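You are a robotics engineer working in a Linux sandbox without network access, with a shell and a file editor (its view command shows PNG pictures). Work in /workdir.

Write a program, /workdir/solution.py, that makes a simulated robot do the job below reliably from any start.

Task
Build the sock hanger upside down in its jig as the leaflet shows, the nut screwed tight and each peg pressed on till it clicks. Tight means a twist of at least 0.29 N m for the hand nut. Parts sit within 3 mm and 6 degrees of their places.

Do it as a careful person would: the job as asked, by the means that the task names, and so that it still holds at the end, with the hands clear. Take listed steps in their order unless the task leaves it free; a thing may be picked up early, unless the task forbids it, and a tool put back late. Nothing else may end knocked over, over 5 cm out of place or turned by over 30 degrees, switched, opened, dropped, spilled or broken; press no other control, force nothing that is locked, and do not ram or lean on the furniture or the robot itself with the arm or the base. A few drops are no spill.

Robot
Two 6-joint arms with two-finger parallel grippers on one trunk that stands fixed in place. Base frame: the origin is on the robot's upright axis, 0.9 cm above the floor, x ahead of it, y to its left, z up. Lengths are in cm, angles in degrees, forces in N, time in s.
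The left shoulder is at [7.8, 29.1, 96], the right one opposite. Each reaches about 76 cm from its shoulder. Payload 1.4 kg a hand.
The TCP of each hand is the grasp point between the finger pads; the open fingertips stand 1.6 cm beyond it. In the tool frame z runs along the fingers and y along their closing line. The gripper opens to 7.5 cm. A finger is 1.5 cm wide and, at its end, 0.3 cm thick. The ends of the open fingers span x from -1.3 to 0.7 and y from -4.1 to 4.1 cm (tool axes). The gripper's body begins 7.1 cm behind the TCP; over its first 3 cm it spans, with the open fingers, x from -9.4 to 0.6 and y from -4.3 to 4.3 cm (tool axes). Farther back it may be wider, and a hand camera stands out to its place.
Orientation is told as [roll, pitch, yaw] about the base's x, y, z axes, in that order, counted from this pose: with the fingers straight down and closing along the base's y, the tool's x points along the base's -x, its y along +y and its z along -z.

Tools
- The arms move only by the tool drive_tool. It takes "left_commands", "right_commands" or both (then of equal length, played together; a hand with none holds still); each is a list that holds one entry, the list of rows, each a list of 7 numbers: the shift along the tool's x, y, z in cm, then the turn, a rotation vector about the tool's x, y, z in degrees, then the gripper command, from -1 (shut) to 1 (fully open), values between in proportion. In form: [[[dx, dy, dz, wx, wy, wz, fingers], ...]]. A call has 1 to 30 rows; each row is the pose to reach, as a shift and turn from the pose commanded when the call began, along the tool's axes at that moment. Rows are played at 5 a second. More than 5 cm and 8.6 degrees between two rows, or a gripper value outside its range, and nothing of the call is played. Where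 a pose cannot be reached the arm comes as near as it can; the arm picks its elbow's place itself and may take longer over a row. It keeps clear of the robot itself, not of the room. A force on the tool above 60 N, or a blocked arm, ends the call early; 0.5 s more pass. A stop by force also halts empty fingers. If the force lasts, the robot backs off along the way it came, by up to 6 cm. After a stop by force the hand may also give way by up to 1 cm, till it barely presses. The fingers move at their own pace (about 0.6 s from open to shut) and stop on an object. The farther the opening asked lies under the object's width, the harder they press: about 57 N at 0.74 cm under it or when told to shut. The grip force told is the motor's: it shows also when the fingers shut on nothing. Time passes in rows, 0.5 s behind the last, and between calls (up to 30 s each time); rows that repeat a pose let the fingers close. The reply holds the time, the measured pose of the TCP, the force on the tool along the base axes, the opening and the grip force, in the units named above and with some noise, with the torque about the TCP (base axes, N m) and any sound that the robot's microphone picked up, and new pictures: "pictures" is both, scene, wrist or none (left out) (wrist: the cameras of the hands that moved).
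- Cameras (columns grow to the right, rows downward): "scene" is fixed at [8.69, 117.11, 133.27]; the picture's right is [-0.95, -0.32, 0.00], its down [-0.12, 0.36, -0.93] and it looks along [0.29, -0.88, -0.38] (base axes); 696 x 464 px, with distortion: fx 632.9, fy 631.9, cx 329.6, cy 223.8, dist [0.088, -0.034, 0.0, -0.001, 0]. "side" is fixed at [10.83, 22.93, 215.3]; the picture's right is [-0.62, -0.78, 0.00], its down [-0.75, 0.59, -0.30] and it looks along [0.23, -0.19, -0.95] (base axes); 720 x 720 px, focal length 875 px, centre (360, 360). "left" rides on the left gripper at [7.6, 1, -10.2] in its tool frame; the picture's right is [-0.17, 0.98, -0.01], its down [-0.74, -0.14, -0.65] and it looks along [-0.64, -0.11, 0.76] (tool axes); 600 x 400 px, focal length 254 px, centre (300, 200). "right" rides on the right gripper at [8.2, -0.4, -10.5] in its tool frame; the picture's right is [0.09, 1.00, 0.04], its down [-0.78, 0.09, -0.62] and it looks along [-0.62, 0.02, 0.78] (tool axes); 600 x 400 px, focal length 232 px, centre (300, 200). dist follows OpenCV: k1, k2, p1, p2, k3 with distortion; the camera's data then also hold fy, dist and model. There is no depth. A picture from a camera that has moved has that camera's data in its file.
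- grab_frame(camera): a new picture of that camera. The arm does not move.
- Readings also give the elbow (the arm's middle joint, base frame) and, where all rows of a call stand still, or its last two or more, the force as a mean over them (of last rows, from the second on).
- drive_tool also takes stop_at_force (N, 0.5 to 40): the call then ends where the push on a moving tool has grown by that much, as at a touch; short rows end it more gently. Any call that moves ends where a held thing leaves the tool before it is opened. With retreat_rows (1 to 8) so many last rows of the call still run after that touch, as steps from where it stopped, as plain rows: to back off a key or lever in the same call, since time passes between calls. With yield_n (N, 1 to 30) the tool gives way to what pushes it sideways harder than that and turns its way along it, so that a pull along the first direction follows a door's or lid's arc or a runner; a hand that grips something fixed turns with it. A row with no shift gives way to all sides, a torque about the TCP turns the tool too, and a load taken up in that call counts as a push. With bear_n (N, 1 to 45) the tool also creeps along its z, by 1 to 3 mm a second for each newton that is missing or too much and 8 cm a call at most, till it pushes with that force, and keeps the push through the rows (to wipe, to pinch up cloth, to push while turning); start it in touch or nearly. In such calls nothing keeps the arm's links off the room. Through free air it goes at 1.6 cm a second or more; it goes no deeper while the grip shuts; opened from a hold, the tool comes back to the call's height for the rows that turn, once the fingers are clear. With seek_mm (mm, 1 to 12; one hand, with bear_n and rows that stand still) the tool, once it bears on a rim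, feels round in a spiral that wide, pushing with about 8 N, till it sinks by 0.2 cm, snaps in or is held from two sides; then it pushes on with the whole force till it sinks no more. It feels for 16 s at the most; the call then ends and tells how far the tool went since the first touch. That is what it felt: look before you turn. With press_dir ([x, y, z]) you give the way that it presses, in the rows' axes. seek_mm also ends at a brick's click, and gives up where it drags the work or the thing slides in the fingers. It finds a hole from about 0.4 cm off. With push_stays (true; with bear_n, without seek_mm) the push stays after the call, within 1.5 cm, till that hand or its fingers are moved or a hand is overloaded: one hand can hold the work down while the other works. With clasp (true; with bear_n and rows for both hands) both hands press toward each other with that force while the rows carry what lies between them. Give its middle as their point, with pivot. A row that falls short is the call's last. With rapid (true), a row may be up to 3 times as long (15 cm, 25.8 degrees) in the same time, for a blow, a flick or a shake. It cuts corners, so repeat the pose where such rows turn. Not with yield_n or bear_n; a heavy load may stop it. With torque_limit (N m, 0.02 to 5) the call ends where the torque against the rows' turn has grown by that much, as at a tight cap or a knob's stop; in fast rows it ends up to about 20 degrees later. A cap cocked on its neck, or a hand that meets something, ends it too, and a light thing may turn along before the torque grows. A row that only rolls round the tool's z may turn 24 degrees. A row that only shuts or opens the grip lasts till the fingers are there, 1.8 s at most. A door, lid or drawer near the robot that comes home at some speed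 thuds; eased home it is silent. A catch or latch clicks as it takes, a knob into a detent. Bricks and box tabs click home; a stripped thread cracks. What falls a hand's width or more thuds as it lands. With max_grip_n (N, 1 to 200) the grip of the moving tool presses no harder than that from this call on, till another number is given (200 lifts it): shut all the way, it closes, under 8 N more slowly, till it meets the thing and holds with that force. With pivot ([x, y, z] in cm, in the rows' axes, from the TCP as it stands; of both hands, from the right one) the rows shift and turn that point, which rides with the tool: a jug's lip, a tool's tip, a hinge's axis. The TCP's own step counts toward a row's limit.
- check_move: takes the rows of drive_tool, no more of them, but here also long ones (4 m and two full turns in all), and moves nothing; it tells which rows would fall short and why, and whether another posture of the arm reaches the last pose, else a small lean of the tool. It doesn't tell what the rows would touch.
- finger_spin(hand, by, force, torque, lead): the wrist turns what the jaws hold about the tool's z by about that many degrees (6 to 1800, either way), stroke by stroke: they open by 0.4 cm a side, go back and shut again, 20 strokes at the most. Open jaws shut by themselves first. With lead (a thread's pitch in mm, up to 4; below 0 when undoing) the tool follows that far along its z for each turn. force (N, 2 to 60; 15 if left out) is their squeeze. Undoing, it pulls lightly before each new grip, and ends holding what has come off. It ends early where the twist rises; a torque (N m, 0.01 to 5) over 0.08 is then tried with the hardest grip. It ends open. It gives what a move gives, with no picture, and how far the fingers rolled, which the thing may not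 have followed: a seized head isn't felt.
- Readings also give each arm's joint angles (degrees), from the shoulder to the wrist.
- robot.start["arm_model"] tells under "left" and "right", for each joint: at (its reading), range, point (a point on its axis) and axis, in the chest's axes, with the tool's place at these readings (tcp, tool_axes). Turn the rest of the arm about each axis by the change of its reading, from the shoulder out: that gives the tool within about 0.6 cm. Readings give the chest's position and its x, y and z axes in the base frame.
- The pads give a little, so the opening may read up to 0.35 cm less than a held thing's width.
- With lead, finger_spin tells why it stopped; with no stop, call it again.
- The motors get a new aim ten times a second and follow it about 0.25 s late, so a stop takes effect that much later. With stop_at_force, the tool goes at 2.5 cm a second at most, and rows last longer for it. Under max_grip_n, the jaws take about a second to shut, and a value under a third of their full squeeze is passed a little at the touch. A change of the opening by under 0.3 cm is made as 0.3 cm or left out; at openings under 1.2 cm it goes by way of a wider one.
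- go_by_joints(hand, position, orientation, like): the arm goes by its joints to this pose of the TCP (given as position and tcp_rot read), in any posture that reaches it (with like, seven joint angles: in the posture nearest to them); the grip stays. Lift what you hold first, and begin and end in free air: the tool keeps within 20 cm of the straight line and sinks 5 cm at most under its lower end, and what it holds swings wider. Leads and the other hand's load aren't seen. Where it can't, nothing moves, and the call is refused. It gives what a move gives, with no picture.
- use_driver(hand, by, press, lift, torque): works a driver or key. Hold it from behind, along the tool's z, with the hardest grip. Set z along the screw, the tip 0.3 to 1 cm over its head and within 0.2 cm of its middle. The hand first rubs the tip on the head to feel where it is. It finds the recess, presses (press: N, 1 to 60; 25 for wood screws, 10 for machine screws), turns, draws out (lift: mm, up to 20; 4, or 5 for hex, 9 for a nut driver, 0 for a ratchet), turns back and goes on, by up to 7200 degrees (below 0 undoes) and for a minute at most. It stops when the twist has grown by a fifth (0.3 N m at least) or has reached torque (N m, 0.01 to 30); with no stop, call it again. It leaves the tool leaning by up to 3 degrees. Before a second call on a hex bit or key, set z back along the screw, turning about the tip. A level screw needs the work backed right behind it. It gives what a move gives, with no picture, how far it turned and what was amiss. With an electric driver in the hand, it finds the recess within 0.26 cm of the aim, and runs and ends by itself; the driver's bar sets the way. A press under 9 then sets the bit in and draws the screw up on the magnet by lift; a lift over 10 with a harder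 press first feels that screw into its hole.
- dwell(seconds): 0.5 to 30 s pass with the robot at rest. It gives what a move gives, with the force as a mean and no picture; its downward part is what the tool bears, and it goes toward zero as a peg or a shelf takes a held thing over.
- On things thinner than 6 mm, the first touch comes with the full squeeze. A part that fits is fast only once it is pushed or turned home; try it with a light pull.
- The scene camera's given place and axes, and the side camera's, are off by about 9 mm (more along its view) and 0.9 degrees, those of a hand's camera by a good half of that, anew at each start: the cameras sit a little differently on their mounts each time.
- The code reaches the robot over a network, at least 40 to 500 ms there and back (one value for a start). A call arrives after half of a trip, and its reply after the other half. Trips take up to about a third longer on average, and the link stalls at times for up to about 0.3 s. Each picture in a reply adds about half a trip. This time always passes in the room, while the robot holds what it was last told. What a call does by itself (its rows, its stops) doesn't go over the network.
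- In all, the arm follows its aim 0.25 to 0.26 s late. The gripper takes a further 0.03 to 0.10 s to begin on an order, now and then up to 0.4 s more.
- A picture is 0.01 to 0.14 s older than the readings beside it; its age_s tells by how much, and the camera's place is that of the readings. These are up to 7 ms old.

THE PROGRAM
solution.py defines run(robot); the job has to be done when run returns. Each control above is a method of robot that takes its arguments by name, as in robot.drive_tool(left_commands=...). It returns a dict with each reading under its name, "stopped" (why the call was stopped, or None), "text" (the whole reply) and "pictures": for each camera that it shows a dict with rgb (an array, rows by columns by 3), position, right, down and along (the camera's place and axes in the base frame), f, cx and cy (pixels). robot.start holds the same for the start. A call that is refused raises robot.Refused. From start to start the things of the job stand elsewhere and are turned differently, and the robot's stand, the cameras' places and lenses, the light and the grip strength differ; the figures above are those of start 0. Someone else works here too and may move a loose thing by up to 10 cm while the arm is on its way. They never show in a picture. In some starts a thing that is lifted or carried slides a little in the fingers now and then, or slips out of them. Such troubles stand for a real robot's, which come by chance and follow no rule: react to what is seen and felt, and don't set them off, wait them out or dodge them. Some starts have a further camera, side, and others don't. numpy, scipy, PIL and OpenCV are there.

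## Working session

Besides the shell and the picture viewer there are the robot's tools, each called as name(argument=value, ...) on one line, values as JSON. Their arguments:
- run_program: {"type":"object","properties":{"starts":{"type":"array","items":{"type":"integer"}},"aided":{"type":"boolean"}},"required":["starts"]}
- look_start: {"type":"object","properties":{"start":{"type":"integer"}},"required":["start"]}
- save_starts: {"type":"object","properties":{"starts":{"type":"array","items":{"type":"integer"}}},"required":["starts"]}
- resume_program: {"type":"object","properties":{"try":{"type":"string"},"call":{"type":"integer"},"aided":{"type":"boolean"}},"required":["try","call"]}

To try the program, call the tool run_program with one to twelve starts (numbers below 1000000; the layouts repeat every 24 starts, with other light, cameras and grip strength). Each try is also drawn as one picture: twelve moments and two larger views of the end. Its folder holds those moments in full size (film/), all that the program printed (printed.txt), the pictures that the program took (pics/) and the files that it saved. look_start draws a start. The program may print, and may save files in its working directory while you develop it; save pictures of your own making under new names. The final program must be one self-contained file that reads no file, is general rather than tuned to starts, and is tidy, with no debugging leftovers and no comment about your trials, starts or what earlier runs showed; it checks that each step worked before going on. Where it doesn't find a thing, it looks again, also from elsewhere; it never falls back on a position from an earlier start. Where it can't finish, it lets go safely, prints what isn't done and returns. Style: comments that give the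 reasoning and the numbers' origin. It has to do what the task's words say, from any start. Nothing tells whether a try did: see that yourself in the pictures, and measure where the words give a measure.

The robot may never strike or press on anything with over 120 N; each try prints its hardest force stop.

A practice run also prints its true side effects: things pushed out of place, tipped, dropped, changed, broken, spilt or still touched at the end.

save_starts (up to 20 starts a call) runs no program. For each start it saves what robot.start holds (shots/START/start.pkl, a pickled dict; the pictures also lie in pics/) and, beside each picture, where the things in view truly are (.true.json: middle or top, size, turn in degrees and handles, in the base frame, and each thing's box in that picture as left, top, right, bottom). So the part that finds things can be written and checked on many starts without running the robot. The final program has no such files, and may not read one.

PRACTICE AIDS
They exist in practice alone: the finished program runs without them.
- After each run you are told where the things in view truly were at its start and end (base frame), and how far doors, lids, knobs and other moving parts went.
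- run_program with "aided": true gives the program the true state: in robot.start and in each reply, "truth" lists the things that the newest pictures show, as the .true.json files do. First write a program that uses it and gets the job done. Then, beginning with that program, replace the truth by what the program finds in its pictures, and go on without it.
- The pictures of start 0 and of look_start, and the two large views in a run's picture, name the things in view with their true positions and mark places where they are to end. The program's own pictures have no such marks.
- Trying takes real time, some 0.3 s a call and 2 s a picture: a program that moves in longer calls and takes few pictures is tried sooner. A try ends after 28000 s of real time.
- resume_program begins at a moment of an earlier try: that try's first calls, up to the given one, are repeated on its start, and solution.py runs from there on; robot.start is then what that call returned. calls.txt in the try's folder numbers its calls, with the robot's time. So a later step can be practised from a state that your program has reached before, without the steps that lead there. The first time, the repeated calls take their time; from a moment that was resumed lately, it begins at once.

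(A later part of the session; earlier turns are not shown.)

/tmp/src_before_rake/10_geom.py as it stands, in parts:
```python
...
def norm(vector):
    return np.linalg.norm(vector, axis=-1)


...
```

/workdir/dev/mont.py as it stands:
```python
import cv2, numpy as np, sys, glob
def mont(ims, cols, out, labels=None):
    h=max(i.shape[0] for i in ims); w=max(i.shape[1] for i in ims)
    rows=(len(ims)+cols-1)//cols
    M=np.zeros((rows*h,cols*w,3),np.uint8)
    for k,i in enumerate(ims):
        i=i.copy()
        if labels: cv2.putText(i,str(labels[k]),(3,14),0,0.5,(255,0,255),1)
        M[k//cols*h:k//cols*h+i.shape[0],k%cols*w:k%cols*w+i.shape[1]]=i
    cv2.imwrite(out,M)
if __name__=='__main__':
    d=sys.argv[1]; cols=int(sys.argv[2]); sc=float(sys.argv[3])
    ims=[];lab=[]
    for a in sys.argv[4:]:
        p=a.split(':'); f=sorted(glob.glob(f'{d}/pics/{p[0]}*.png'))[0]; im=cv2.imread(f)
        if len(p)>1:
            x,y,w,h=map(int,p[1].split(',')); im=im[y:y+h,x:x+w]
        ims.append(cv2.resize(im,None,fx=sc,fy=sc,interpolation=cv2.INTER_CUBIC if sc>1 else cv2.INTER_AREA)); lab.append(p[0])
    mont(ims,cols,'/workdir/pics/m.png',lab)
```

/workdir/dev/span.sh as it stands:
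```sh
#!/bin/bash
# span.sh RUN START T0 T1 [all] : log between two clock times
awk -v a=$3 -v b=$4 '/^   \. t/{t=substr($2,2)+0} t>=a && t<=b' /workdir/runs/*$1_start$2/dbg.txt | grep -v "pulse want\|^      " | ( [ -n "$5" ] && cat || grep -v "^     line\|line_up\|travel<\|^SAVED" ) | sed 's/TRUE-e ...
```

```bash
cd /workdir; for s in 7 10 37 15; do echo == $s; grep -E "^(PICK|RAKE|SETBACK|CLEAR)|RAKED|ARRIVED|laid" runs/032_start$s/dbg.txt | cut -c1-150; done
```

```text
== 7
CLEAR? orange [75.07 10.47 74.46] None None
RAKE? orange [75.07 10.46 74.52] [('l', -5.2, array([-6.6,  5.5]), 2), ('r', 3.6, array([-0.5,  3. ]), 15)]
PICK arm teal left (-4.2, 0.22, 180, -32) (0, 0) [43.32 34.89 74.53] cost 2.1 relay
RAKE? orange [75.06 10.44 74.29] [('l', -7.0, array([-6.6,  5.5]), None)]
  RAKED [-6.59  5.53  0.  ] TRUE-est [-4.39  5.66  0.5 ] tilt 0/1 yaw -8.0/-1 foot [74.8, 75.6] yaw before -1 [-14.  48.  -2. -26. -18.  32.]
RAKE? orange [72.1  15.58 74.22] [('l', -7.6, array([-8.1,  2.9]), None)]
  RAKED [-8.08  2.94  0.  ] TRUE-est [-8.    4.23  0.56] tilt 0/1 yaw -17.0/0 foot [74.8, 75.6] yaw before 0 [-18.  42.  11. -34.   2.  24.]
  laid True TRUE-est [-1.15  0.43  0.61] tilt 0/0 yaw -56.0/-57 foot [74.8, 76.9]
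CLEAR? yellow [ 58.53 -10.46  75.94] 1.1 0.6
PICK peg yellow right (2.85, -0.47, 180, 34) (0, 0) [ 58.53 -10.46  75.94] cost 9.2 relay
  laid True TRUE-est [-0.45  0.66  0.54] tilt 93/93 yaw -174.0/-5 foot [74.6, 76.5]
CLEAR? yellow [69.38 -5.87 75.02] None None
RAKE? yellow [71.96 -5.14 74.2 ] [('l', -2.7, array([1.5, 8.5]), 2)]
PICK arm teal left (-4.2, 0.22, 180, -24) (0, 0) [50.25 35.89 74.21] cost 2.1 relay
RAKE? yellow [71.93 -5.11 74.2 ] [('l', -5.4, array([-1.8, 10.3]), None)]
  RAKED [-1.82 10.34  0.  ] TRUE-est [-0.32  6.65  0.55] tilt 93/92 yaw 138.0/-20 foot [74.6, 76.5] yaw before 16 [-16.  56. -14.  -8. -53.  79.]
RAKE? yellow [72.09  0.91 74.23] [('l', -5.4, array([1.5, 8.5]), None)]
  RAKED [1.49 8.47 0.  ] TRUE-est [0.92 6.08 0.53] tilt 93/93 yaw 165.0/159 foot [74.6, 76.5] yaw before -44 [-19.  57. -23.   1. -31.  70.]
RAKE? yellow [73.75  6.22 74.22] [('l', -5.2, array([-1.5,  8.5]), None)]
  RAKED [-1.49  8.47  0.  ] TRUE-est [-0.74  7.07  0.55] tilt 93/93 yaw -98.0/167 foot [74.5, 76.5] yaw before -17 [ -9.  54. -17. -13. -38.  41.]
RAKE? yellow [73.55 12.55 74.19] [('l', -4.3, array([-8.1,  2.9]), None)]
  RAKED [-8.08  2.94  0.  ] TRUE-est [-6.36  0.95  0.59] tilt 93/94 yaw -97.0/82 foot [74.4, 76.6] yaw before -9 [-11.  45.   3. -28.   9. -28.]
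RAKE? yellow [67.91 12.91 74.18] [('l', -6.9, array([-9.9,  3.6]), None)]
  RAKED [-9.87  3.59  0.  ] TRUE-est [-9.32  3.3   0.63] tilt 93/93 yaw -106.0/82 foot [74.5, 76.5] yaw before -7 [-13.  37.  17. -34.  -3.   1.]
  laid True TRUE-est [-0.96  0.51  0.62] tilt 0/0 yaw -59.0/-60 foot [74.8, 76.9]
CLEAR? blue [50.56 -7.72 76.01] 0.8 0.5
PICK peg blue right (2.85, -0.47, 180, 34) (0, 0) [50.56 -7.72 76.01] cost 10.2 relay
  laid False TRUE-est [-0.21  0.29  4.17] tilt 92/93 yaw -48.0/61 foot [78.2, 80.1]
  ARRIVED off by [ 2.19  0.39 -0.39] tight 0.0
  ARRIVED off by [ 2.88 -1.44 -0.28] tight 0.0
  ARRIVED off by [ 2.13  0.56 -0.35] tight 0.0
== 10
CLEAR? yellow [42.28  3.81 76.12] 11.9 1.8
PICK peg yellow left (0.8, -0.55, 0, 34) (0, 0) [42.28  3.81 76.12] cost 11.1 relay
SETBACK the peg is not where it was
CLEAR? yellow [59.92  8.35 76.16] None None
RAKE? yellow [59.54  5.8  75.19] [('l', -4.6, array([-4.3,  7.4]), 1)]
PICK arm teal left (3.6, 0.22, 0, -24) (0, 0) [43.63 32.53 74.32] cost 1.2 relay
RAKE? yellow [59.53  5.8  75.2 ] [('l', -5.8, array([-4.3,  7.4]), None)]
  RAKED [-4.3   7.45  0.  ] TRUE-est [-1.43  4.61  0.12] tilt 93/92 yaw 170.0/33 foot [75.3, 77.1] yaw before -98 [-13.  34.   8.  -3. -38.  27.]
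RAKE? yellow [57.72 10.87 75.21] [('l', -7.1, array([-9.9,  3.6]), None)]
  RAKED [-9.87  3.59  0.  ] TRUE-est [-6.41  3.62  0.25] tilt 93/92 yaw 156.0/18 foot [75.3, 77.1] yaw before 171 [-14.  22.  41. -41. -20.   8.]
  laid True TRUE-est [ 0.57 -0.36  0.15] tilt 0/0 yaw -60.0/-60 foot [74.6, 76.6]
CLEAR? yellow [49.44  0.05 76.09] 9.5 5.0
PICK peg yellow right (2.665, -0.32, 105, 34) (0, 0) [49.44  0.05 76.09] cost 19.8 relay
  laid True TRUE-est [ 0.34 -0.4   0.1 ] tilt 93/93 yaw -122.0/28 foot [74.4, 76.2]
CLEAR? yellow [53.25 13.78 76.14] 3.4 1.1
PICK peg yellow left (2.85, -0.47, 180, 24) (0, 0) [53.25 13.78 76.14] cost 10.3 relay
  laid True TRUE-est [ 0.62 -0.46  0.1 ] tilt 93/93 yaw -180.0/-13 foot [74.4, 76.2]
RAKE? blue [ 64.43 -30.17  74.47] [('l', 3.4, array([-4.1, -3.5]), 2), ('r', -7.9, array([-9.9, -3.6]), None)]
  RAKED [-9.87 -3.59  0.  ] TRUE-est [-7.04 -1.82  0.23] tilt 93/93 yaw -129.0/109 foot [74.4, 76.2] yaw before -77 [-8. 41. 17. -2.  3. 96.]
== 37
CLEAR? yellow [ 44.32 -20.49  75.49] 9.2 1.9
PICK peg yellow right (2.85, -0.47, 180, -12) (-10, 0) [ 44.32 -20.49  75.49] cost 12.2 relay
  laid True TRUE-est [ 0.92 -0.11  0.  ] tilt 93/93 yaw -180.0/10 foot [74.2, 76.2]
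CLEAR? blue [41.45 -6.08 76.19] 0.5 0.5
PICK peg blue left (2.85, -0.47, 180, 24) (0, 0) [41.45 -6.08 76.19] cost 8.7 relay
  laid True TRUE-est [ 0.72 -0.13 -0.  ] tilt 93/93 yaw 90.0/-127 foot [74.2, 76.2]
CLEAR? blue [59.05 -3.55 76.16] 2.6 2.0
PICK peg blue right (2.85, -0.47, 180, 34) (0, 0) [59.05 -3.55 76.16] cost 12.2 relay
  laid True TRUE-est [ 1.52  0.19 -0.06] tilt 93/91 yaw -180.0/-44 foot [74.2, 76.2]
CLEAR? blue [ 78.   -22.12  74.89] None None
RAKE? blue [ 75.32 -21.59  74.44] [('r', -5.1, array([-1.5,  8.5]), None), ('r', -4.4, array([-5.2,  9.1]), 7)]
  ARRIVED off by [-0.75 -0.33 -1.45] tight 0.0
  RAKED [-1.49  8.47  0.  ] TRUE-est [1.61 3.83 0.38] tilt 93/93 yaw 131.0/139 foot [74.2, 76.2] yaw before 168 [ 14.  72. -38.   3.   4. -78.]
RAKE? blue [ 76.95 -17.12  74.5 ] [('r', -2.4, array([-1.5,  8.5]), None), ('r', -3.9, array([-6.6,  5.5]), 7)]
PICK arm teal right (3.6, 0.22, 0, -24) (0, 0) [21.93 20.07 74.56] cost 6.7 relay
RAKE? blue [ 76.95 -17.12  74.51] [('r', -6.0, array([-6.6,  5.5]), None)]
  RAKED [-6.59  5.53  0.  ] TRUE-est [-6.14  3.9  -0.16] tilt 93/91 yaw 135.0/-19 foot [74.2, 76.2] yaw before 134 [ 19.  52. -12. -14. -38.  42.]
RAKE? blue [ 69.95 -13.06  74.53] [('r', -5.4, array([-8. ,  6.7]), None)]
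  RAKED [-8.04  6.75  0.  ] TRUE-est [-1.14  4.74  0.17] tilt 93/94 yaw 93.0/-23 foot [74.2, 76.2] yaw before 133 [ 20.  42.   7. -28.  -8.   4.]
  ARRIVED off by [0.87 0.17 1.28] tight 0.0
  ARRIVED off by [-0.4   0.32 -1.43] tight 0.0
  laid True TRUE-est [ 0.73 -0.22 -0.12] tilt 0/0 yaw -30.0/-30 foot [74.4, 76.6]
RAKE? blue [67.84 -8.45 74.55] [('l', -4.3, array([-8.1, -2.9]), 2), ('r', -4.5, array([-9.9, -3.6]), None), ('r', -5.0, array([-8.1, -2.9]), 4)]
PICK arm teal right (3.6, 0.22, 0, -24) (0, 0) [27.67 16.01 74.57] cost 4.0 relay
SETBACK the fingers do not get around the arm
RAKE? blue [67.85 -8.45 74.55] [('l', -4.2, array([-8.1, -2.9]), 2), ('r', -4.5, array([-9.9, -3.6]), None), ('r', -4.3, array([-8.1, -2.9]), 5)]
  RAKED [-9.87 -3.59  0.  ] TRUE-est [-2.31  8.41 -0.19] tilt 93/92 yaw 33.0/-91 foot [74.2, 76.2] yaw before 93 [ 19.  49.   6.  -9. -11. 112.]
CLEAR? red [63.72  2.71 75.33] 8.5 4.1
PICK peg red left (0.8, -0.55, 0, 48) (10, 0) [63.72  2.71 75.33] cost 14.7 relay
  laid True TRUE-est [ 0.68 -0.18 -0.07] tilt 93/94 yaw 21.0/20 foot [74.2, 76.2]
== 15
CLEAR? teal [70.51 -2.91 74.  ] None None
RAKE? teal [70.51 -2.91 73.99] [('l', -16.5, array([-6.6, -5.5]), None), ('r', -14.4, array([-6.6, -5.5]), None), ('r', -16.3, array([-6.6, -5.5]), 12
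  RAKED [-6.59 -5.53  0.  ] TRUE-est [-5.37 -6.94  0.33] tilt 0/1 yaw 133.0/132 foot [74.1, 76.2] yaw before 132 [-34.  70. -24. -17.  -7.  79.]
```

```bash
cd /workdir && awk '/^PICK peg blue right/{n++} n>=1' runs/032_start7/dbg.txt | grep -vE "review|pulse want|v[0-9]+ (arm|nut|board|jig|disc)|v[0-9]+ peg (yellow|red)" | head -90 | cut -c1-200
```

```text
PICK peg blue right (2.85, -0.47, 180, 34) (0, 0) [50.56 -7.72 76.01] cost 10.2 relay
   . t414.7 l travel<travel [ 16.34  48.36 103.1 ] lag [ 1.1 -0.4  0.5  1.7  1.2  2.1] F [3.5, 3.5, 3.8] gap 2.77  
   . t415.5 l rest<travel<pick [ 16.37  48.35 103.09] lag [ 0.5 -0.1  0.1 -0.  -0.2 -0.1] F [-2.5, 1.4, 0.8] gap 2.77  
   . t419.3 r travel<pick [ 45.46 -32.97  94.  ] lag [ 0.3  1.3 -1.4 -1.3  1.5 -1.3] F [-9.6, 1.8, -2.2] gap 2.87  
   . t422.1 r travel<pick [ 50.66 -11.29  80.02] lag [-0.1  0.8  1.4 -2.   0.9 -0.6] F [-0.5, 0.0, 2.8] gap 2.87  
      v259 fingers dark sup 0.70 out 568 shown 0.62 sur 0.9 [ 0.01 -0.03  0.02  0.04 -0.   -0.05  0.  ]
      v259 peg blue sup 0.92 out 159 shown 1.00 sur 1.4 [ 0.44 -0.01 -0.    1.99  1.15  0.66  0.  ]
      v259 peg blue sup 0.94 out 242 shown 1.00 sur 0.5 [ 0.1   0.06 -0.01 -0.15 -0.2  -0.42 -0.  ]
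      prove orange [47.69  7.78 75.37] sup 0.00 shown 0.00 out 0 sur 0.0
      prove orange [50.17 -1.16 75.47] sup 0.00 shown 0.01 out 2 sur 0.0
      prove dark [ 54.87 -15.84  74.85] sup 0.23 shown 0.29 out 73 sur 2.6
      prove dark [51.31 -4.78 76.04] sup 0.29 shown 0.46 out 60 sur 2.0
      prove dark [ 31.06 -10.    75.94] sup 0.20 shown 0.52 out 56 sur 2.2
   . t423.8 r move<settle [ 51.06 -11.33  78.57] lag [-0.3  1.2  1.3 -1.7  1.1  0.6] F [0.0, 0.8, 3.0] gap 2.87  
      v260 peg blue sup 0.86 out 203 shown 1.00 sur 1.7 [-0.22  0.11 -0.06  0.33  0.8  -0.16 -0.  ]
   . t424.9 r pulse<settle<pick [ 50.74 -11.1   78.5 ] lag [-0.1 -0.4  0.2 -0.5 -0.6  0. ] F [-8.3, -1.1, -1.5] gap 2.87  
      v261 peg blue sup 0.89 out 224 shown 1.00 sur 0.8 [-0.03  0.13 -0.02  0.34 -0.09  0.15 -0.  ]
   . t426.3 r move<pick [ 50.53 -11.07  76.94] lag [ 0.2  1.4  1.  -2.1 -1.2  0.8] F [1.5, -0.6, 3.3] gap 2.87  
   . t427.2 r pulse<settle<pick [ 50.89 -11.18  76.97] lag [ 0.1 -0.2 -0.1  0.2 -0.2  0.2] F [-1.3, 1.1, -0.3] gap 2.87  
   . t428.2 r pulse<settle<pick [ 50.71 -11.27  76.94] lag [-0.  -0.3 -0.1 -0.3  0.1 -0.1] F [-1.7, 1.0, -1.0] gap 2.87  
   . t429.2 r pulse<settle<pick [ 50.69 -11.25  76.95] lag [-0.1 -0.3  0.  -0.4 -0.  -0. ] F [-4.4, 0.2, -0.5] gap 2.87  
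    at grasp err [ 0.05 -0.09  0.06] TRUE-est [-0.42  0.28  0.68] tilt 93/94 yaw -88.0/94 foot [75.5, 77.4]
   . t430.4 r grip<shut<pick [ 50.69 -11.25  76.95] lag [-0.1 -0.3  0.  -0.4 -0.  -0. ] F [-3.7, -0.8, 1.1] gap 1.07  
   . t431.6 r move<pick [ 50.97 -11.12  80.82] lag [-0.1 -1.4 -1.2  1.9  0.1  0. ] F [-0.1, 0.2, -4.5] gap 1.07  
      v262 peg blue sup 0.91 out 118 shown 0.52 sur 0.5 [ 0.01 -0.   -0.03 -0.86  0.74 -0.   -0.  ]
      v262 peg blue sup 0.63 out 102 shown 0.48 sur 1.0 [ 0.03 -0.01 -0.04 -2.81  0.6  -0.87  0.  ]
      v262 peg blue sup 0.91 out 118 shown 0.52 sur 0.5 [ 0.01 -0.   -0.03 -0.87  0.78  0.01  0.  ]
      v262 peg blue sup 0.91 out 118 shown 0.52 sur 0.4 [ 0.01  0.01 -0.04 -0.86  0.77  0.01  0.  ]
      v262 peg blue sup 0.92 out 121 shown 0.52 sur 0.4 [ 0.01 -0.01 -0.03 -0.89  0.8   0.04  0.  ]
      v262 peg blue sup 0.91 out 118 shown 0.52 sur 0.5 [ 0.01 -0.   -0.03 -0.87  0.78  0.01  0.  ]
  lifted gap 1.07 TRUE-est [-0.36  0.25  0.71] tilt 93/93 yaw -116.0/-102 foot [79.4, 81.4]
   . t432.5 l rest<travel<lay_down [ 16.38  48.34 103.11] lag [ 0.   0.  -0.   0.  -0.   0.2] F [-1.2, 2.7, 0.9] gap 2.77  
   . t437.2 r travel<lay_down [39.04 22.67 79.09] lag [ 0.1  1.3  1.1 -2.7 -1.   1. ] F [-2.6, -3.1, 3.7] gap 1.07  
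      prove dark [29.54 51.54 74.91] sup 0.43 shown 1.00 out 64 sur 1.7
      prove dark [29.07 53.83 75.89] sup 0.55 shown 1.00 out 61 sur 1.7
   . t438.6 r move<lay_down [39.28 22.98 76.09] lag [ 0.2  1.4  1.3 -2.2 -1.3  1.2] F [1.6, 1.1, 4.4] gap 1.07  
   . t439.4 r relax<let_go<lay_down [39.43 23.08 76.22] lag [ 0.  -0.2 -0.1  0.1 -0.2 -0.1] F [-6.0, -9.3, -0.8] gap 1.07  
   . t441.4 r grip<let_go<lay_down [39.4  23.15 76.26] lag [-0.  -0.3  0.2 -0.1 -0.3 -0.1] F [-0.4, 0.1, 0.3] gap 2.36  
   . t442.6 r move<let_go [39.52 23.33 79.66] lag [ 0.  -2.8 -0.4  1.4 -0.1  0. ] F [0.2, -0.6, -3.3] gap 2.36  
      prove dark [29.94 50.51 75.12] sup 0.38 shown 1.00 out 67 sur 1.2
      prove dark [28.92 56.87 75.37] sup 0.55 shown 1.00 out 57 sur 0.3
      prove blue [43.01 29.79 75.21] sup 0.38 shown 1.00 out 115 sur 2.5
      prove blue [43.22 28.2  75.06] sup 0.12 shown 0.95 out 147 sur 1.9
      prove blue [49.04 40.67 74.38] sup 0.56 shown 0.67 out 52 sur 2.6
      prove blue [47.51 37.9  74.79] sup 0.72 shown 0.59 out 46 sur 1.9
  laid False TRUE-est [-0.21  0.29  4.17] tilt 92/93 yaw -48.0/61 foot [78.2, 80.1]
SAVED ready3 clock 442.6
   . t449.6 r travel<travel [ 28.96 -48.51 101.71] lag [ 0.2 -1.7  1.5  1.3 -0.8  0.9] F [5.3, -3.6, 4.5] gap 2.36  
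   . t451.4 r travel<travel [ 16.27 -47.3  102.25] lag [-0.2 -0.9  0.9  1.3 -0.9  0.5] F [3.5, -3.8, 3.5] gap 2.36  
   . t452.1 r rest<travel<inspect [ 16.27 -47.27 102.25] lag [-0.1 -0.   0.  -0.1 -0.1  0. ] F [-1.1, 1.1, -0.7] gap 2.36  
   . t455.6 l travel<inspect [50.54 30.83 83.76] lag [ 0.3  2.4 -3.4 -0.3  0.9 -0.5] F [-10.0, -0.1, -0.2] gap 7.47  
   . t458.7 l travel<inspect [46.93 36.48 83.56] lag [ 0.4  1.4 -1.3  1.2 -0.7  1.5] F [-11.0, -1.9, -0.8] gap 7.47  
   . t461.5 l travel<inspect [44.09 38.55 82.93] lag [ 0.6 -1.5  0.6 -1.4 -1.3 -0.9] F [8.6, 2.7, -0.7] gap 7.47  
      v267 peg blue sup 0.63 out 27 shown 0.72 sur 0.7 [-0.17 -0.1   0.03  0.6  -0.13 -1.04  0.  ]
      v267 peg blue sup 0.79 out 22 shown 0.63 sur 0.2 [-0.03 -0.01 -0.    1.3  -1.67 -0.67 -0.  ]
   . t464.1 l travel<inspect [47.2  36.94 94.54] lag [-0.1  2.2 -2.9  2.6  1.  -1.1] F [-15.1, -3.1, -6.2] gap 7.47  
  ARRIVED off by [ 2.19  0.39 -0.39] tight 0.0
      prove dark [42.04 70.86 75.73] sup 0.42 shown 0.29 out 19 sur 1.8
   . t466.6 l travel<inspect [37.65 14.41 84.44] lag [ 0.2 -1.7  0.8 -1.5 -0.6  0.1] F [10.0, -3.8, -0.9] gap 7.47  
      v269 peg blue sup 0.97 out 58 shown 0.64 sur 0.3 [ 0.02  0.01 -0.01 -0.1   0.02 -0.   -0.  ]
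      prove dark [27.87 13.4  75.44] sup 0.05 shown 0.75 out 82 sur 1.2
      prove dark [25.7  11.13 75.42] sup 0.36 shown 0.59 out 60 sur 1.1
   . t469.2 l travel<inspect [45.79 12.45 95.55] lag [ 0.1  1.5 -1.5  1.9  0.7  1.8] F [-11.7, 5.9, -5.4] gap 7.47  
  ARRIVED off by [ 2.88 -1.44 -0.28] tight 0.0
   . t471.4 l travel<inspect [51.81 15.74 84.46] lag [ 0.2  1.4  0.7 -1.4 -0.7 -1.5] F [-0.2, -0.2, 3.0] gap 7.47  
   . t474.1 l travel<inspect [40.28  3.01 88.97] lag [ 0.2  0.8 -0.3  1.2 -0.6 -0.4] F [-13.1, 9.8, -4.0] gap 7.47  
      v271 peg blue sup 0.94 out 73 shown 0.66 sur 2.4 [-0.13 -0.08  0.03 -0.08  0.16  0.33  0.  ]
      v271 peg blue sup 0.93 out 80 shown 1.00 sur 1.1 [-0.07 -0.01 -0.02  0.55 -0.23  0.05 -0.  ]
      prove dark [29.97  3.31 75.38] sup 0.24 shown 0.61 out 54 sur 0.3
      prove dark [29.93  3.17 75.22] sup 0.18 shown 0.61 out 53 sur 3.1
   . t478.0 l travel<inspect [58.35 17.85 84.1 ] lag [-0.1  1.6  0.7 -1.6  0.6 -0.5] F [2.8, -0.3, 3.3] gap 7.47  
   . t482.7 l travel<inspect [56.21 11.6  86.39] lag [-0.  -1.5 -0.1 -0.8 -1.3  2.1] F [9.3, -1.8, 1.0] gap 7.47  
   . t485.3 l travel<inspect [56.41  6.33 84.28] lag [-0.2  1.3  1.1 -1.7 -0.8  0.6] F [1.2, 0.7, 3.4] gap 7.47  
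      v273 peg blue sup 0.76 out 40 shown 0.41 sur 0.8 [ 0.02  0.01 -0.03 -0.83 -0.05  0.22  0.  ]
      v273 peg blue sup 0.83 out 49 shown 0.44 sur 1.3 [-0.02  0.14 -0.01 13.15 -5.62  1.91  0.  ]
   . t489.6 l travel<travel [41.11 44.16 97.91] lag [-0.1 -1.2  1.1  1.3  1.  -2.2] F [8.0, 4.1, 3.2] gap 7.47  
   . t492.6 l travel<travel [ 16.05  48.41 103.01] lag [ 0.8 -0.8  0.5  1.5  0.7 -0.9] F [4.3, 4.2, 4.4] gap 7.47  
   . t493.4 l rest<travel<inspect [ 16.02  48.49 103.03] lag [-0.2 -0.1  0.1  0.1  0.  -0.1] F [0.6, 2.1, 1.2] gap 7.47  
   . t497.2 r travel<inspect [ 54.38 -25.41  96.21] lag [ 0.1  1.9 -1.6 -1.5  1.2 -1.4] F [-13.7, 0.6, -4.3] gap 7.49  ['heard: thud, thud']
   . t498.9 r travel<inspect [56.58 -7.86 90.92] lag [-0.   1.5 -1.3 -1.3  0.9 -1.2] F [-13.0, -4.1, -2.3] gap 7.49  
      prove orange [49.91 -1.24 75.4 ] sup 0.00 shown 0.02 out 4 sur 0.0
      prove orange [48.44 -1.47 75.28] sup 0.00 shown 0.32 out 48 sur 0.8
      prove orange [53.46 -1.46 75.36] sup 0.00 shown 0.06 out 8 sur 0.0
      prove orange [53.67 -0.44 75.27] sup 0.00 shown 0.08 out 11 sur 0.0
      prove orange [44.19 11.65 75.37] sup 0.00 shown 0.09 out 9 sur 0.0
      prove orange [43.62 11.86 75.46] sup 0.00 shown 0.10 out 9 sur 0.0
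      prove dark [51.62 -1.33 76.2 ] sup 0.00 shown 0.00 out 0 sur 0.0
   . t502.5 r travel<inspect [44.85 -3.99 87.86] lag [ 0.4 -2.5  1.1 -1.4 -1.1  1.2] F [11.8, 6.8, 1.3] gap 7.49  
      v275 peg blue sup 0.88 out 132 shown 1.00 sur 0.7 [ 0.19 -0.14  0.01  1.41 -0.6  -1.44 -0.  ]
   . t506.2 r travel<inspect [54.32 -7.22 86.73] lag [-0.1  1.9  0.4 -1.2  1.4 -1. ] F [0.1, 0.3, 4.6] gap 7.49  
```

```bash
cd /workdir && ls runs/032_start7/pics | tail -3; grep -nE "^ *[0-9]+.*(43[0-9]|44[0-3])\.[0-9]" runs/032_start7/calls.txt | cut -c1-120 | head -12; ls runs/032_start7/pics | grep right.png | sed -n 10,40p | tr '\n' ' '; cat dev/v.py
```

```text
292_right.png
293_right.json
293_right.png
167:167 430.4 s drive_tool
168:168 431.6 s drive_tool
169:169 432.5 s drive_tool
170:170 437.2 s drive_tool
171:171 438.6 s drive_tool
172:172 439.4 s drive_tool
173:173 441.4 s drive_tool
174:174 442.6 s drive_tool
032_right.png 034_right.png 089_right.png 092_right.png 096_right.png 097_right.png 103_right.png 126_right.png 140_right.png 154_right.png 194_right.png 196_right.png 198_right.png 204_right.png 206_right.png 211_right.png 232_right.png 233_right.png 234_right.png 235_right.png 236_right.png 237_right.png 245_right.png 252_right.png 254_right.png 255_right.png 256_right.png 277_right.png 279_right.png 280_right.png 288_right.png import sys,cv2,glob; sys.path.insert(0,'/workdir/dev')
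from mont import mont
# v.py cols scale run:idx[:x,y,w,h] ...   (crop in the picture's own pixels)
cols=int(sys.argv[1]); sc=float(sys.argv[2]); ims=[];lab=[];run=None;crop=None
for a in sys.argv[3:]:
    if '_' in a: run=glob.glob(f'/workdir/runs/*{a.replace("_","_start")}')[0]; continue
    if ',' in a: crop=[2*int(v) for v in a.split(',')]; continue
    im=cv2.imread(f'{run}/v/{int(a):03d}.jpg')
    if crop: x,y,w,h=crop; im=im[y:y+h,x:x+w]
    ims.append(cv2.resize(im,None,fx=sc/2,fy=sc/2,interpolation=cv2.INTER_CUBIC if sc>2 else cv2.INTER_AREA)); lab.append(run[-11:]+' '+a)
mont(ims,cols,'/workdir/pics/m.png',lab)
```

```bash
cd /workdir && python -c "
import cv2,numpy as np
ims=[cv2.resize(cv2.imread(f'runs/032_start7/pics/{k}_right.png')[110:290,190:410],None,fx=3,fy=3,interpolation=cv2.INTER_CUBIC) for k in (235,236,237,245)]
cv2.imwrite('pics/m.png',np.vstack([np.hstack(ims[:2]),np.hstack(ims[2:])]))"
```

```text
(no output)
```

View /workdir/pics/m.png

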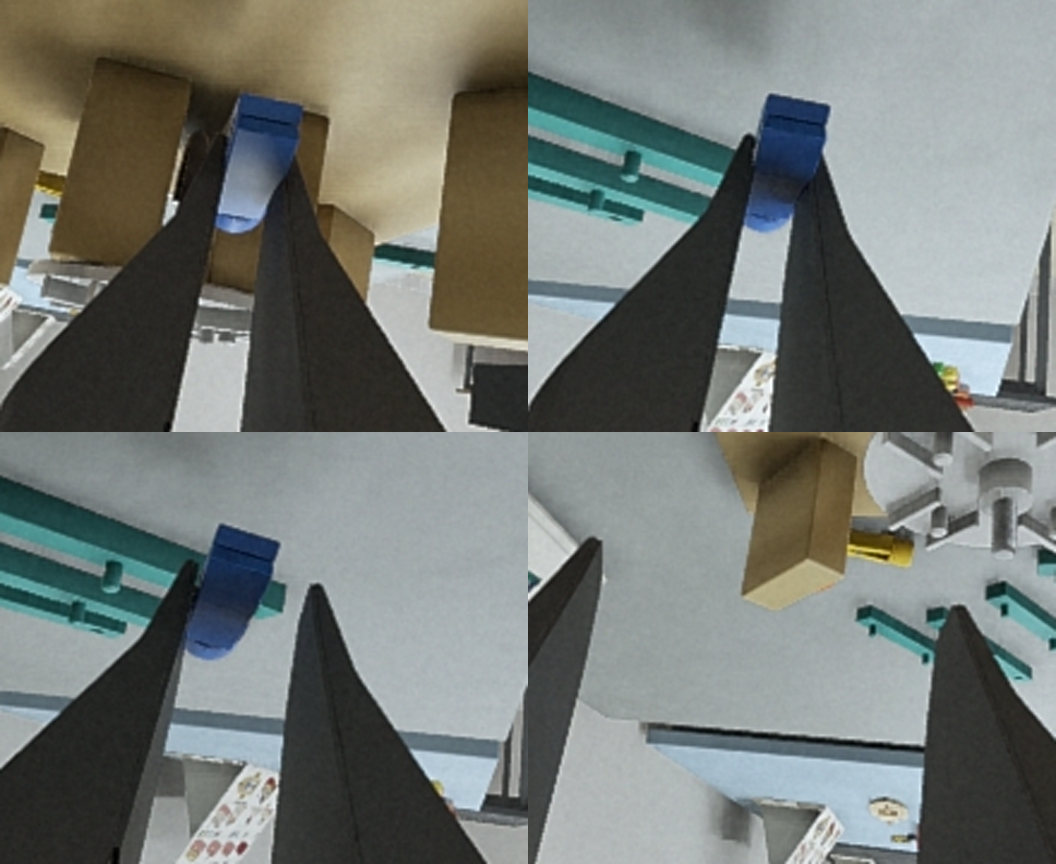

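```bash
cd /workdir && cat runs/032_start7/pics/204_right.json | head -c 400; echo; python -c "
import cv2,numpy as np
ims=[cv2.resize(cv2.imread(f'runs/032_start7/pics/{k}_right.png')[110:290,190:410],None,fx=2.4,fy=2.4,interpolation=cv2.INTER_CUBIC) for k in (204,206,211,232)]
cv2.imwrite('pics/m.png',np.vstack([np.hstack(ims[:2]),np.hstack(ims[2:])]))"
```

```text
{"position": [51.81, -23.26, 84.81], "right": [-0.9694, -0.1788, -0.1685], "down": [-0.2016, 0.1875, 0.9613], "along": [-0.1403, 0.9659, -0.2178], "f": 272.8, "cx": 300.0, "cy": 200.0, "age_s": 0.09}
```

View /workdir/pics/m.png

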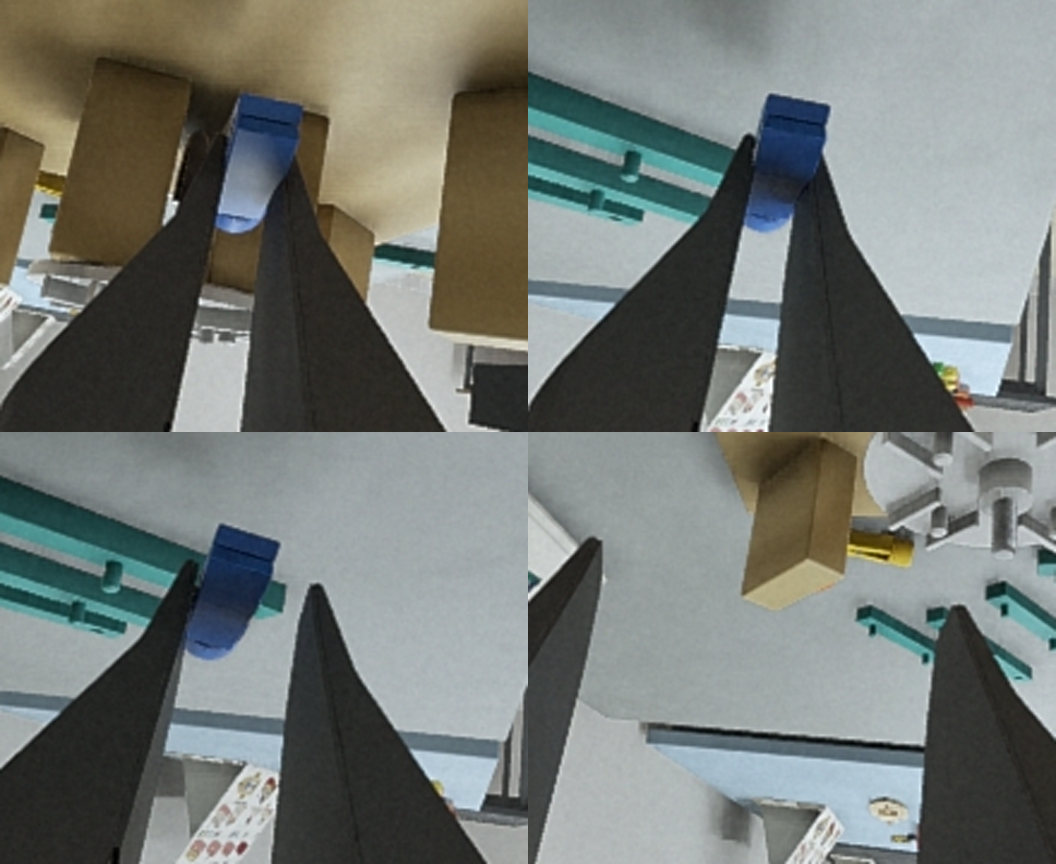

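```bash
cd /workdir && cat > solution.py <<'EOF'
import numpy as np
def run(robot):
    def tell(name, r):
        p=np.array(r['right_position']); L=[t for t in r['truth'] if t['name']=='swivel peg']
        t=min(L,key=lambda t:np.linalg.norm(np.array(t['centre'])-p)); print(name, r['clock'], r['right_finger_gap'], p, np.round(np.array(t['centre'])-p,2), t['tilt'], t['yaw'])
    def rows(g,n=2,**k): return robot.drive_tool(right_commands=[[[0,0,0,0,0,0,2*g/7.5-1]]*n],pictures='wrist',**k)
    tell('start',rows(2.37))
    robot.dwell(seconds=5); tell('5s',rows(2.37))
    robot.dwell(seconds=10); tell('15s',rows(2.37))
    tell('wide',rows(7.5))
    tell('narrow',rows(2.4))
    tell('wide',rows(7.5))
    for k in range(4):
        robot.dwell(seconds=20); tell('wait',rows(7.5))
EOF
```

```text
(no output)
```

resume_program(try="032_start7", call=174, aided=true)

```text
start 7: the program ran to its end; ended at 552 s after 16 calls; force stops 0; side effects: none; picture: runs/033_start7/film.png
truly, at the start (base frame, cm): hanger arm middle [41.2, 17.8, 75.8], turned 7.0 degrees; hanger arm middle [56.3, 32.5, 75.8], turned -56.0 degrees; hanger arm middle [49.1, 36.4, 75.8], turned -81.0 degrees; hanger arm middle [41.6, 35.2, 75.8], turned 65.0 degrees; clamp disc middle [73.5, 11.3, 75.2], turned 11.0 degrees; swivel peg middle [58.9, -31.7, 75.5], turned 28.0 degrees; swivel peg middle [37.9, -13.2, 75.5], turned 173.0 degrees; swivel peg middle [33.2, -28.6, 75.5], turned 137.0 degrees; swivel peg middle [50.2, -10.0, 76.5], turned -88.0 degrees; swivel peg middle [71.5, -4.1, 75.5], turned 16.0 degrees; swivel peg middle [54.7, -16.8, 75.5], turned 65.0 degrees; swivel peg middle [55.4, -11.1, 76.5], turned -153.0 degrees; swivel peg middle [54.2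, -39.0, 75.5], turned 125.0 degrees; hand nut middle [67.6, -15.7, 76.1], turned 68.0 degrees; swivel peg middle [33.3, -17.4, 75.5], turned 171.0 degrees; hanger hub middle [51.4, 0.0, 80.8], turned -93.0 degrees
truly, at the end (base frame, cm): hanger arm middle [41.2, 17.8, 75.8], turned 7.0 degrees; hanger arm middle [56.3, 32.5, 75.8], turned -56.0 degrees; hanger arm middle [51.3, 32.7, 75.8], turned -59.0 degrees; hanger arm middle [46.8, 28.5, 75.8], turned -56.0 degrees; clamp disc middle [64.1, 19.8, 75.2], turned -17.0 degrees; swivel peg middle [58.9, -31.7, 75.5], turned 28.0 degrees; swivel peg middle [37.9, -13.2, 75.5], turned 173.0 degrees; swivel peg middle [33.2, -28.6, 75.5], turned 137.0 degrees; swivel peg middle [43.9, 20.2, 75.5], turned 99.0 degrees; swivel peg middle [58.6, 16.2, 75.5], turned -106.0 degrees; swivel peg middle [54.7, -16.8, 75.5], turned 65.0 degrees; swivel peg middle [63.7, -23.3, 75.5], turned -174.0 degrees; swivel peg middle [54.2, -39.0, 75.5], turned 125.0 degrees; hand nut middle [67.6, -15.7, 76.1], turned 68.0 degrees; swivel peg middle [33.3, -17.4, 75.5], turned 171.0 degrees; hanger hub middle [51.4, 0.0, 80.8], turned -93.0 degrees
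start 443.6 2.36 [38.54 23.71 81.02] [ 1.06  0.29 -1.92] 91 -42.0
5s 450.3 2.36 [38.54 23.71 81.03] [ 1.06  0.29 -1.93] 91 -39.0
15s 461.9 2.36 [38.54 23.71 81.03] [ 1.06  0.29 -1.93] 90 -35.0
wide 463.1 7.46 [38.54 23.71 81.02] [ 5.36 -3.51 -5.52] 93 99.0
narrow 464.5 2.4 [38.54 23.71 81.02] [ 5.36 -3.51 -5.52] 93 99.0
wide 466.0 7.5 [38.55 23.7  81.02] [ 5.35 -3.5  -5.52] 93 99.0
wait 487.6 7.5 [38.55 23.71 81.02] [ 5.35 -3.51 -5.52] 93 99.0
wait 509.2 7.5 [38.55 23.71 81.03] [ 5.35 -3.51 -5.53] 93 99.0
wait 530.8 7.5 [38.55 23.71 81.03] [ 5.35 -3.51 -5.53] 93 99.0
wait 552.4 7.5 [38.55 23.71 81.04] [ 5.35 -3.51 -5.54] 93 99.0
```

```bash
cd /workdir && grep -h -o "\] gap [0-9.]* .*" runs/0*/dbg.txt | sed 's/\] gap [0-9.]* //' | sed 's/[0-9.]\+/N/g' | cut -c1-140 | sort | uniq -c | sort -rn | head -20; grep -H -E "slipp|left the|no longer|lost" runs/0*/dbg.txt | cut -c1-260 | head -20; grep -c "^PICK" runs/0*/dbg.txt | grep -v ":0" | tr '\n' ' '
```

```text
  11481  
   1045  ['stops so far: N, the hardest at N N']
    756  ['stops so far: N']
     41  ['heard: snap']
     10  ['heard: snap', 'stops so far: N, the hardest at N N']
      9 stopped in row N (right hand): the torque grew by the amount asked; the commanded pose is now the measured one ['stopped in row N (right han
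      9 stopped in row N (left hand): the arm was blocked; the commanded pose is now the measured one ['stops so far: N', 'stopped in row N (left ha
      8 stopped in row N (left hand): the torque grew by the amount asked; the commanded pose is now the measured one ['stopped in row N (left hand)
      5 stopped in row N (right hand): the arm was blocked; the commanded pose is now the measured one ['stops so far: N', 'stopped in row N (right 
      5  ['the left forearm leant on something, up to N N']
      4 stopped in row N (left hand): the held thing left the tool; the commanded pose is now the measured one ['stopped in row N (left hand): the h
      4  ['the right forearm leant on something, up to N N', 'stops so far: N']
      3 stopped in row N (right hand): the force on the tool passed its limit at N N (the readings are from after the stop); the commanded pose is n
      3 stopped in row N (left hand): the arm was blocked (hand on something outside); the commanded pose is now the measured one ['stops so far: N'
      2 stopped in row N (left hand): it sank and bears again, or is held from two sides; the commanded pose is now the measured one ['the left tool
      2  ['left hand out of reach, approached as far as the arm can: row N (row N: joint N at its end (N is at the shoulder); short by N cm and N de
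      2  ['heard: snap', 'stops so far: N']
      1 stopped in row N (right hand): the arm was blocked (hand on something outside); the commanded pose is now the measured one ['stops so far: N
      1 stopped in row N (right hand): it sank and bears again, or is held from two sides; the commanded pose is now the measured one ['the right to
      1  ['the right tool went since the first touch: [N, N, -N]']
runs/024_start2/dbg.txt:   . t253.5 l move<pick [45.21 -1.09 87.25] lag [-0.1 -2.2 -0.9  1.   0.3 -0.3] F [0.1, -1.0, -0.2] gap 0.0 stopped in row 4 (left hand): the held thing left the tool; the commanded pose is now the measured one ['stopped in row 4 (left 
runs/024_start2/dbg.txt:SETBACK the left arm stopped: stopped in row 4 (left hand): the held thing left the tool; the commanded pose is now the measured one
runs/028_start12/dbg.txt:SETBACK the peg has slipped off its stud
runs/028_start2/dbg.txt:   . t667.3 l turn_till<tighten [42.52  2.63 86.06] lag [-1.8  2.6 -1.2  5.1 -1.8  9.8] F [0.5, 0.7, -0.6] gap 0.0 stopped in row 17 (left hand): the held thing left the tool; the commanded pose is now the measured one ['stopped in row 
runs/028_start2/dbg.txt:SETBACK the left arm stopped: stopped in row 17 (left hand): the held thing left the tool; the commanded pose is now the measured one
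runs/028_start2/dbg.txt:   . t688.5 l turn_till<tighten [42.41  2.26 85.76] lag [-0.7  1.6 -0.   4.8 -1.1  1.1] F [-1.1, 0.3, 0.1] gap 0.0 stopped in row 18 (left hand): the held thing left the tool; the commanded pose is now the measured one ['stopped in row 
runs/028_start2/dbg.txt:SETBACK the left arm stopped: stopped in row 18 (left hand): the held thing left the tool; the commanded pose is now the measured one
runs/028_start2/dbg.txt:   . t713.9 l turn_till<tighten [42.39  2.25 85.93] lag [-1.   2.3 -1.1  5.5 -1.   4.7] F [-0.6, 1.6, -0.4] gap 0.0 stopped in row 18 (left hand): the held thing left the tool; the commanded pose is now the measured one ['stopped in row
runs/028_start2/dbg.txt:SETBACK the left arm stopped: stopped in row 18 (left hand): the held thing left the tool; the commanded pose is now the measured one
runs/028_start4/dbg.txt:SETBACK the peg has slipped off its stud
runs/028_start4/dbg.txt:SETBACK the peg has slipped off its stud
runs/010_start3/dbg.txt:4 runs/010_start5/dbg.txt:6 runs/011_start3/dbg.txt:3 runs/011_start5/dbg.txt:2 runs/014_start3/dbg.txt:7 runs/014_start5/dbg.txt:3 runs/016_start3/dbg.txt:4 runs/016_start5/dbg.txt:5 runs/017_start3/dbg.txt:10 runs/017_start5/dbg.txt:14 runs/021_start3/dbg.txt:12 runs/022_start37/dbg.txt:1 runs/023_start10/dbg.txt:4 runs/023_start24/dbg.txt:3 runs/023_start31/dbg.txt:2 runs/023_start37/dbg.txt:1 runs/024_start1/dbg.txt:9 runs/024_start2/dbg.txt:11 runs/025_start1/dbg.txt:22 runs/025_start3/dbg.txt:20 runs/027_start1/dbg.txt:8 runs/027_start12/dbg.txt:13 runs/028_start1/dbg.txt:22 runs/028_start12/dbg.txt:17 runs/028_start2/dbg.txt:19 runs/028_start4/dbg.txt:21 runs/029_start4/dbg.txt:2 runs/031_start24/dbg.txt:6 runs/031_start31/dbg.txt:12 runs/032_start10/dbg.txt:4 runs/032_start37/dbg.txt:6 runs/032_start7/dbg.txt:4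 
```

```bash
cd /workdir && grep -E "^(PICK|SETBACK)|CONFIRM|lifted|at grasp|laid" runs/024_start2/dbg.txt | cut -c1-190 | head -60; dev/span.sh 024 2 246 262 | cut -c1-200
```

```text
PICK peg blue right (2.85, -0.47, 0, 24) (0, 0) [ 53.47 -12.7   75.09] cost 11.0 relay
    at grasp err [0.19 0.06 0.28] TRUE-est [-0.07  0.65  0.13] tilt 93/93 yaw 15.0/164 foot [74.2, 76.1]
  lifted gap 1.0 TRUE-est [-0.14  0.6  -0.04] tilt 91/92 yaw 4.0/-170 foot [78.3, 80.0]
  laid True TRUE-est [0.08 0.62 0.1 ] tilt 93/93 yaw -89.0/52 foot [74.2, 76.1]
PICK arm teal left (0.6, 0.22, 0, 24) (0, 0) [23.58 18.76 74.3 ] cost 3.1 seat
    at grasp err [-0.05 -0.03  0.01] TRUE-est [-0.1   0.24  0.05] tilt 0/2 yaw -70.0/-70 foot [74.4, 76.5]
  lifted gap 1.4 TRUE-est [-0.16  0.12  0.01] tilt 0/1 yaw -70.0/-70 foot [78.0, 80.0]
  CONFIRM 0.59/0.94 0.45/0.83 shift 0.80 TRUE-est [0.05 0.47 0.56] tilt 15/0 yaw -37.0/-40 foot [81.8, 84.5]
  CONFIRM 0.77/0.90 0.50/0.68 shift 1.05 TRUE-est [0.03 0.48 0.58] tilt 15/0 yaw -37.0/-40 foot [81.8, 84.5]
SETBACK the arm did not stay on its seat
PICK arm teal left (-2.4, 0.22, 0, 24) (0, 0) [47.19 -2.24 82.46] cost 10.6 seat
    at grasp err [0.06 0.05 0.03] TRUE-est [ 0.2   0.36 -0.14] tilt 15/15 yaw -37.0/-38 foot [81.8, 84.5]
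  lifted gap 1.4 TRUE-est [ 0.17  0.27 -0.13] tilt 15/15 yaw -37.0/-37 foot [85.2, 87.9]
  CONFIRM 0.35/0.96 0.28/0.80 shift 0.65 TRUE-est [-0.04  0.37  0.52] tilt 15/0 yaw -38.0/-40 foot [81.8, 84.5]
  CONFIRM 0.90/0.99 0.65/0.81 shift 0.59 TRUE-est [-0.    0.4   0.54] tilt 15/0 yaw -38.0/-40 foot [81.8, 84.5]
SETBACK the arm did not stay on its seat
PICK arm teal left (-2.4, 0.22, 0, 34) (0, 0) [47.43 -2.56 81.93] cost 10.6 seat
    at grasp err [0.02 0.04 0.07] TRUE-est [-0.28  0.76  0.33] tilt 15/3 yaw -38.0/-38 foot [81.8, 84.5]
SETBACK the left arm stopped: stopped in row 4 (left hand): the held thing left the tool; the commanded pose is now the measured one
PICK arm teal left (-2.4, 0.22, 0, 44) (0, 0) [56.37  8.07 74.21] cost 2.7 seat
    at grasp err [-0.04  0.05  0.17] TRUE-est [-0.02  0.55  0.19] tilt 0/0 yaw -97.0/-98 foot [74.4, 76.5]
  lifted gap 1.38 TRUE-est [-0.04  0.48  0.14] tilt 1/1 yaw -97.0/-98 foot [78.0, 80.1]
  CONFIRM 0.93/0.94 0.74/0.80 shift 0.14 TRUE-est [0.21 0.46 0.18] tilt 0/0 yaw -38.0/-40 foot [81.8, 83.9]
PICK arm teal left (-2.4, 0.22, 180, 0) (0, 0) [42.89 24.54 74.03] cost 1.2 seat
    at grasp err [-0.04 -0.05 -0.08] TRUE-est [-0.15  0.4   0.34] tilt 0/3 yaw -167.0/-167 foot [74.4, 76.5]
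  lifted gap 1.4 TRUE-est [-0.07  0.36  0.17] tilt 2/4 yaw -167.0/-168 foot [78.1, 80.5]
  CONFIRM 0.96/0.92 0.73/0.75 shift 0.04 TRUE-est [-0.07  0.56  0.19] tilt 0/0 yaw 51.0/50 foot [81.8, 83.9]
PICK arm teal left (-2.4, 0.22, 180, 12) (0, 0) [37.07 18.9  74.27] cost 1.6 seat
    at grasp err [-0.05  0.01 -0.04] TRUE-est [-0.22  0.32  0.17] tilt 0/2 yaw -163.0/-163 foot [74.4, 76.5]
  lifted gap 1.4 TRUE-est [-0.14  0.31  0.18] tilt 0/5 yaw -163.0/-163 foot [78.1, 80.2]
  CONFIRM 0.99/0.95 0.81/0.78 shift 0.08 TRUE-est [0.03 0.42 0.18] tilt 0/0 yaw -129.0/-130 foot [81.8, 83.9]
PICK arm teal right (3.6, 0.22, 180, 24) (0, 0) [43.93 -7.69 74.89] cost 22.0 relay
    at grasp err [0.06 0.01 0.1 ] TRUE-est [-0.38  0.71  0.13] tilt 90/7 yaw -93.0/-94 foot [75.4, 76.8]
SETBACK the arm sits oddly in the fingers
  laid True TRUE-est [-0.51  0.73  0.16] tilt 90/6 yaw -149.0/-151 foot [74.4, 75.9]
PICK arm teal right (-2.4, 0.22, 180, 34) (0, 0) [ 56.94 -11.22  74.06] cost 1.2 seat
    at grasp err [0.02 0.1  0.08] TRUE-est [-0.72  0.51  0.12] tilt 90/5 yaw -149.0/-151 foot [74.4, 75.9]
  lifted gap 1.02 TRUE-est [-0.81  0.44 -0.05] tilt 84/7 yaw -150.0/-152 foot [78.0, 79.8]
SETBACK the arm sits oddly in the fingers
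  laid True TRUE-est [-0.94  0.35 -0.09] tilt 90/1 yaw -149.0/-149 foot [74.4, 75.9]
PICK arm teal right (-2.4, 0.22, 180, 24) (0, 0) [ 56.45 -16.03  74.31] cost 1.4 seat
    at grasp err [0.35 0.09 0.44] TRUE-est [-1.57 -0.26  0.69] tilt 90/5 yaw -149.0/-150 foot [74.4, 75.9]
SETBACK the fingers do not get around the arm
PICK arm teal right (-2.4, 0.22, 180, 44) (0, 0) [ 57.06 -15.36  73.54] cost 1.9 seat
    at grasp err [ 0.29 -0.05  0.3 ] TRUE-est [-1.68 -0.4   0.11] tilt 90/3 yaw -149.0/-150 foot [74.4, 75.9]
SETBACK the arm sits oddly in the fingers
 . t246.6 l move<pick [45.34 -1.06 83.76] lag [0.1 1.1 1.3 -1.8 -1. -1.1] F [0.4, -0.6, 3.4] gap 2.67 
 . t247.8 l move<settle [45.44 -1.31 83.95] lag [-0.3 -1.9 1.1 -1. 1.1 -0.9] F [8.7, -5.4, -0.5] gap 2.67 
 . t248.9 l move<settle [45.34 -1.27 83.87] lag [-0.2 -1. 1.2 1.1 1.1 -0.9] F [4.9, -3.6, -0.6] gap 2.67 
 . t250.0 l move<settle [45.2 -1.09 83.78] lag [-0.2 -2. 1.1 0.6 1.1 -0.9] F [5.5, -3.0, -2.7] gap 2.67 
 at grasp err [0.02 0.04 0.07] T [-0.28 0.76 0.33] tilt 15/3 foot [81.8, 84.5]
 . t251.3 l grip<shut<pick [45.2 -1.1 83.79] lag [-0.2 -2. 1.1 0.6 1.1 -0.9] F [5.9, -5.2, -0.2] gap 1.52 
 . t253.5 l move<pick [45.21 -1.09 87.25] lag [-0.1 -2.2 -0.9 1. 0.3 -0.3] F [0.1, -1.0, -0.2] gap 0.0 stopped in row 4 (left hand): the held thing left the tool; the commanded pose is now t
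SETBACK the left arm stopped: stopped in row 4 (left hand): the held thing left the tool; the commanded pose is now the measured one
 . t254.5 l resync<relax<recover<persist [45.22 -1.08 87.25] lag [-0. -0. 0. 0. -0. 0.1] F [1.5, -1.8, 0.9] gap 0.0 
 . t255.4 l relax<recover<persist [45.22 -1.08 87.26] lag [0. -0.4 0. -0.2 -0. 0. ] F [1.6, -1.4, 0.8] gap 0.0 
 . t257.0 l move<recover [45.3 -1.15 90.98] lag [-0. -1.8 -1.1 1.4 0.1 -0. ] F [-0.1, -0.1, -4.9] gap 0.0 
```

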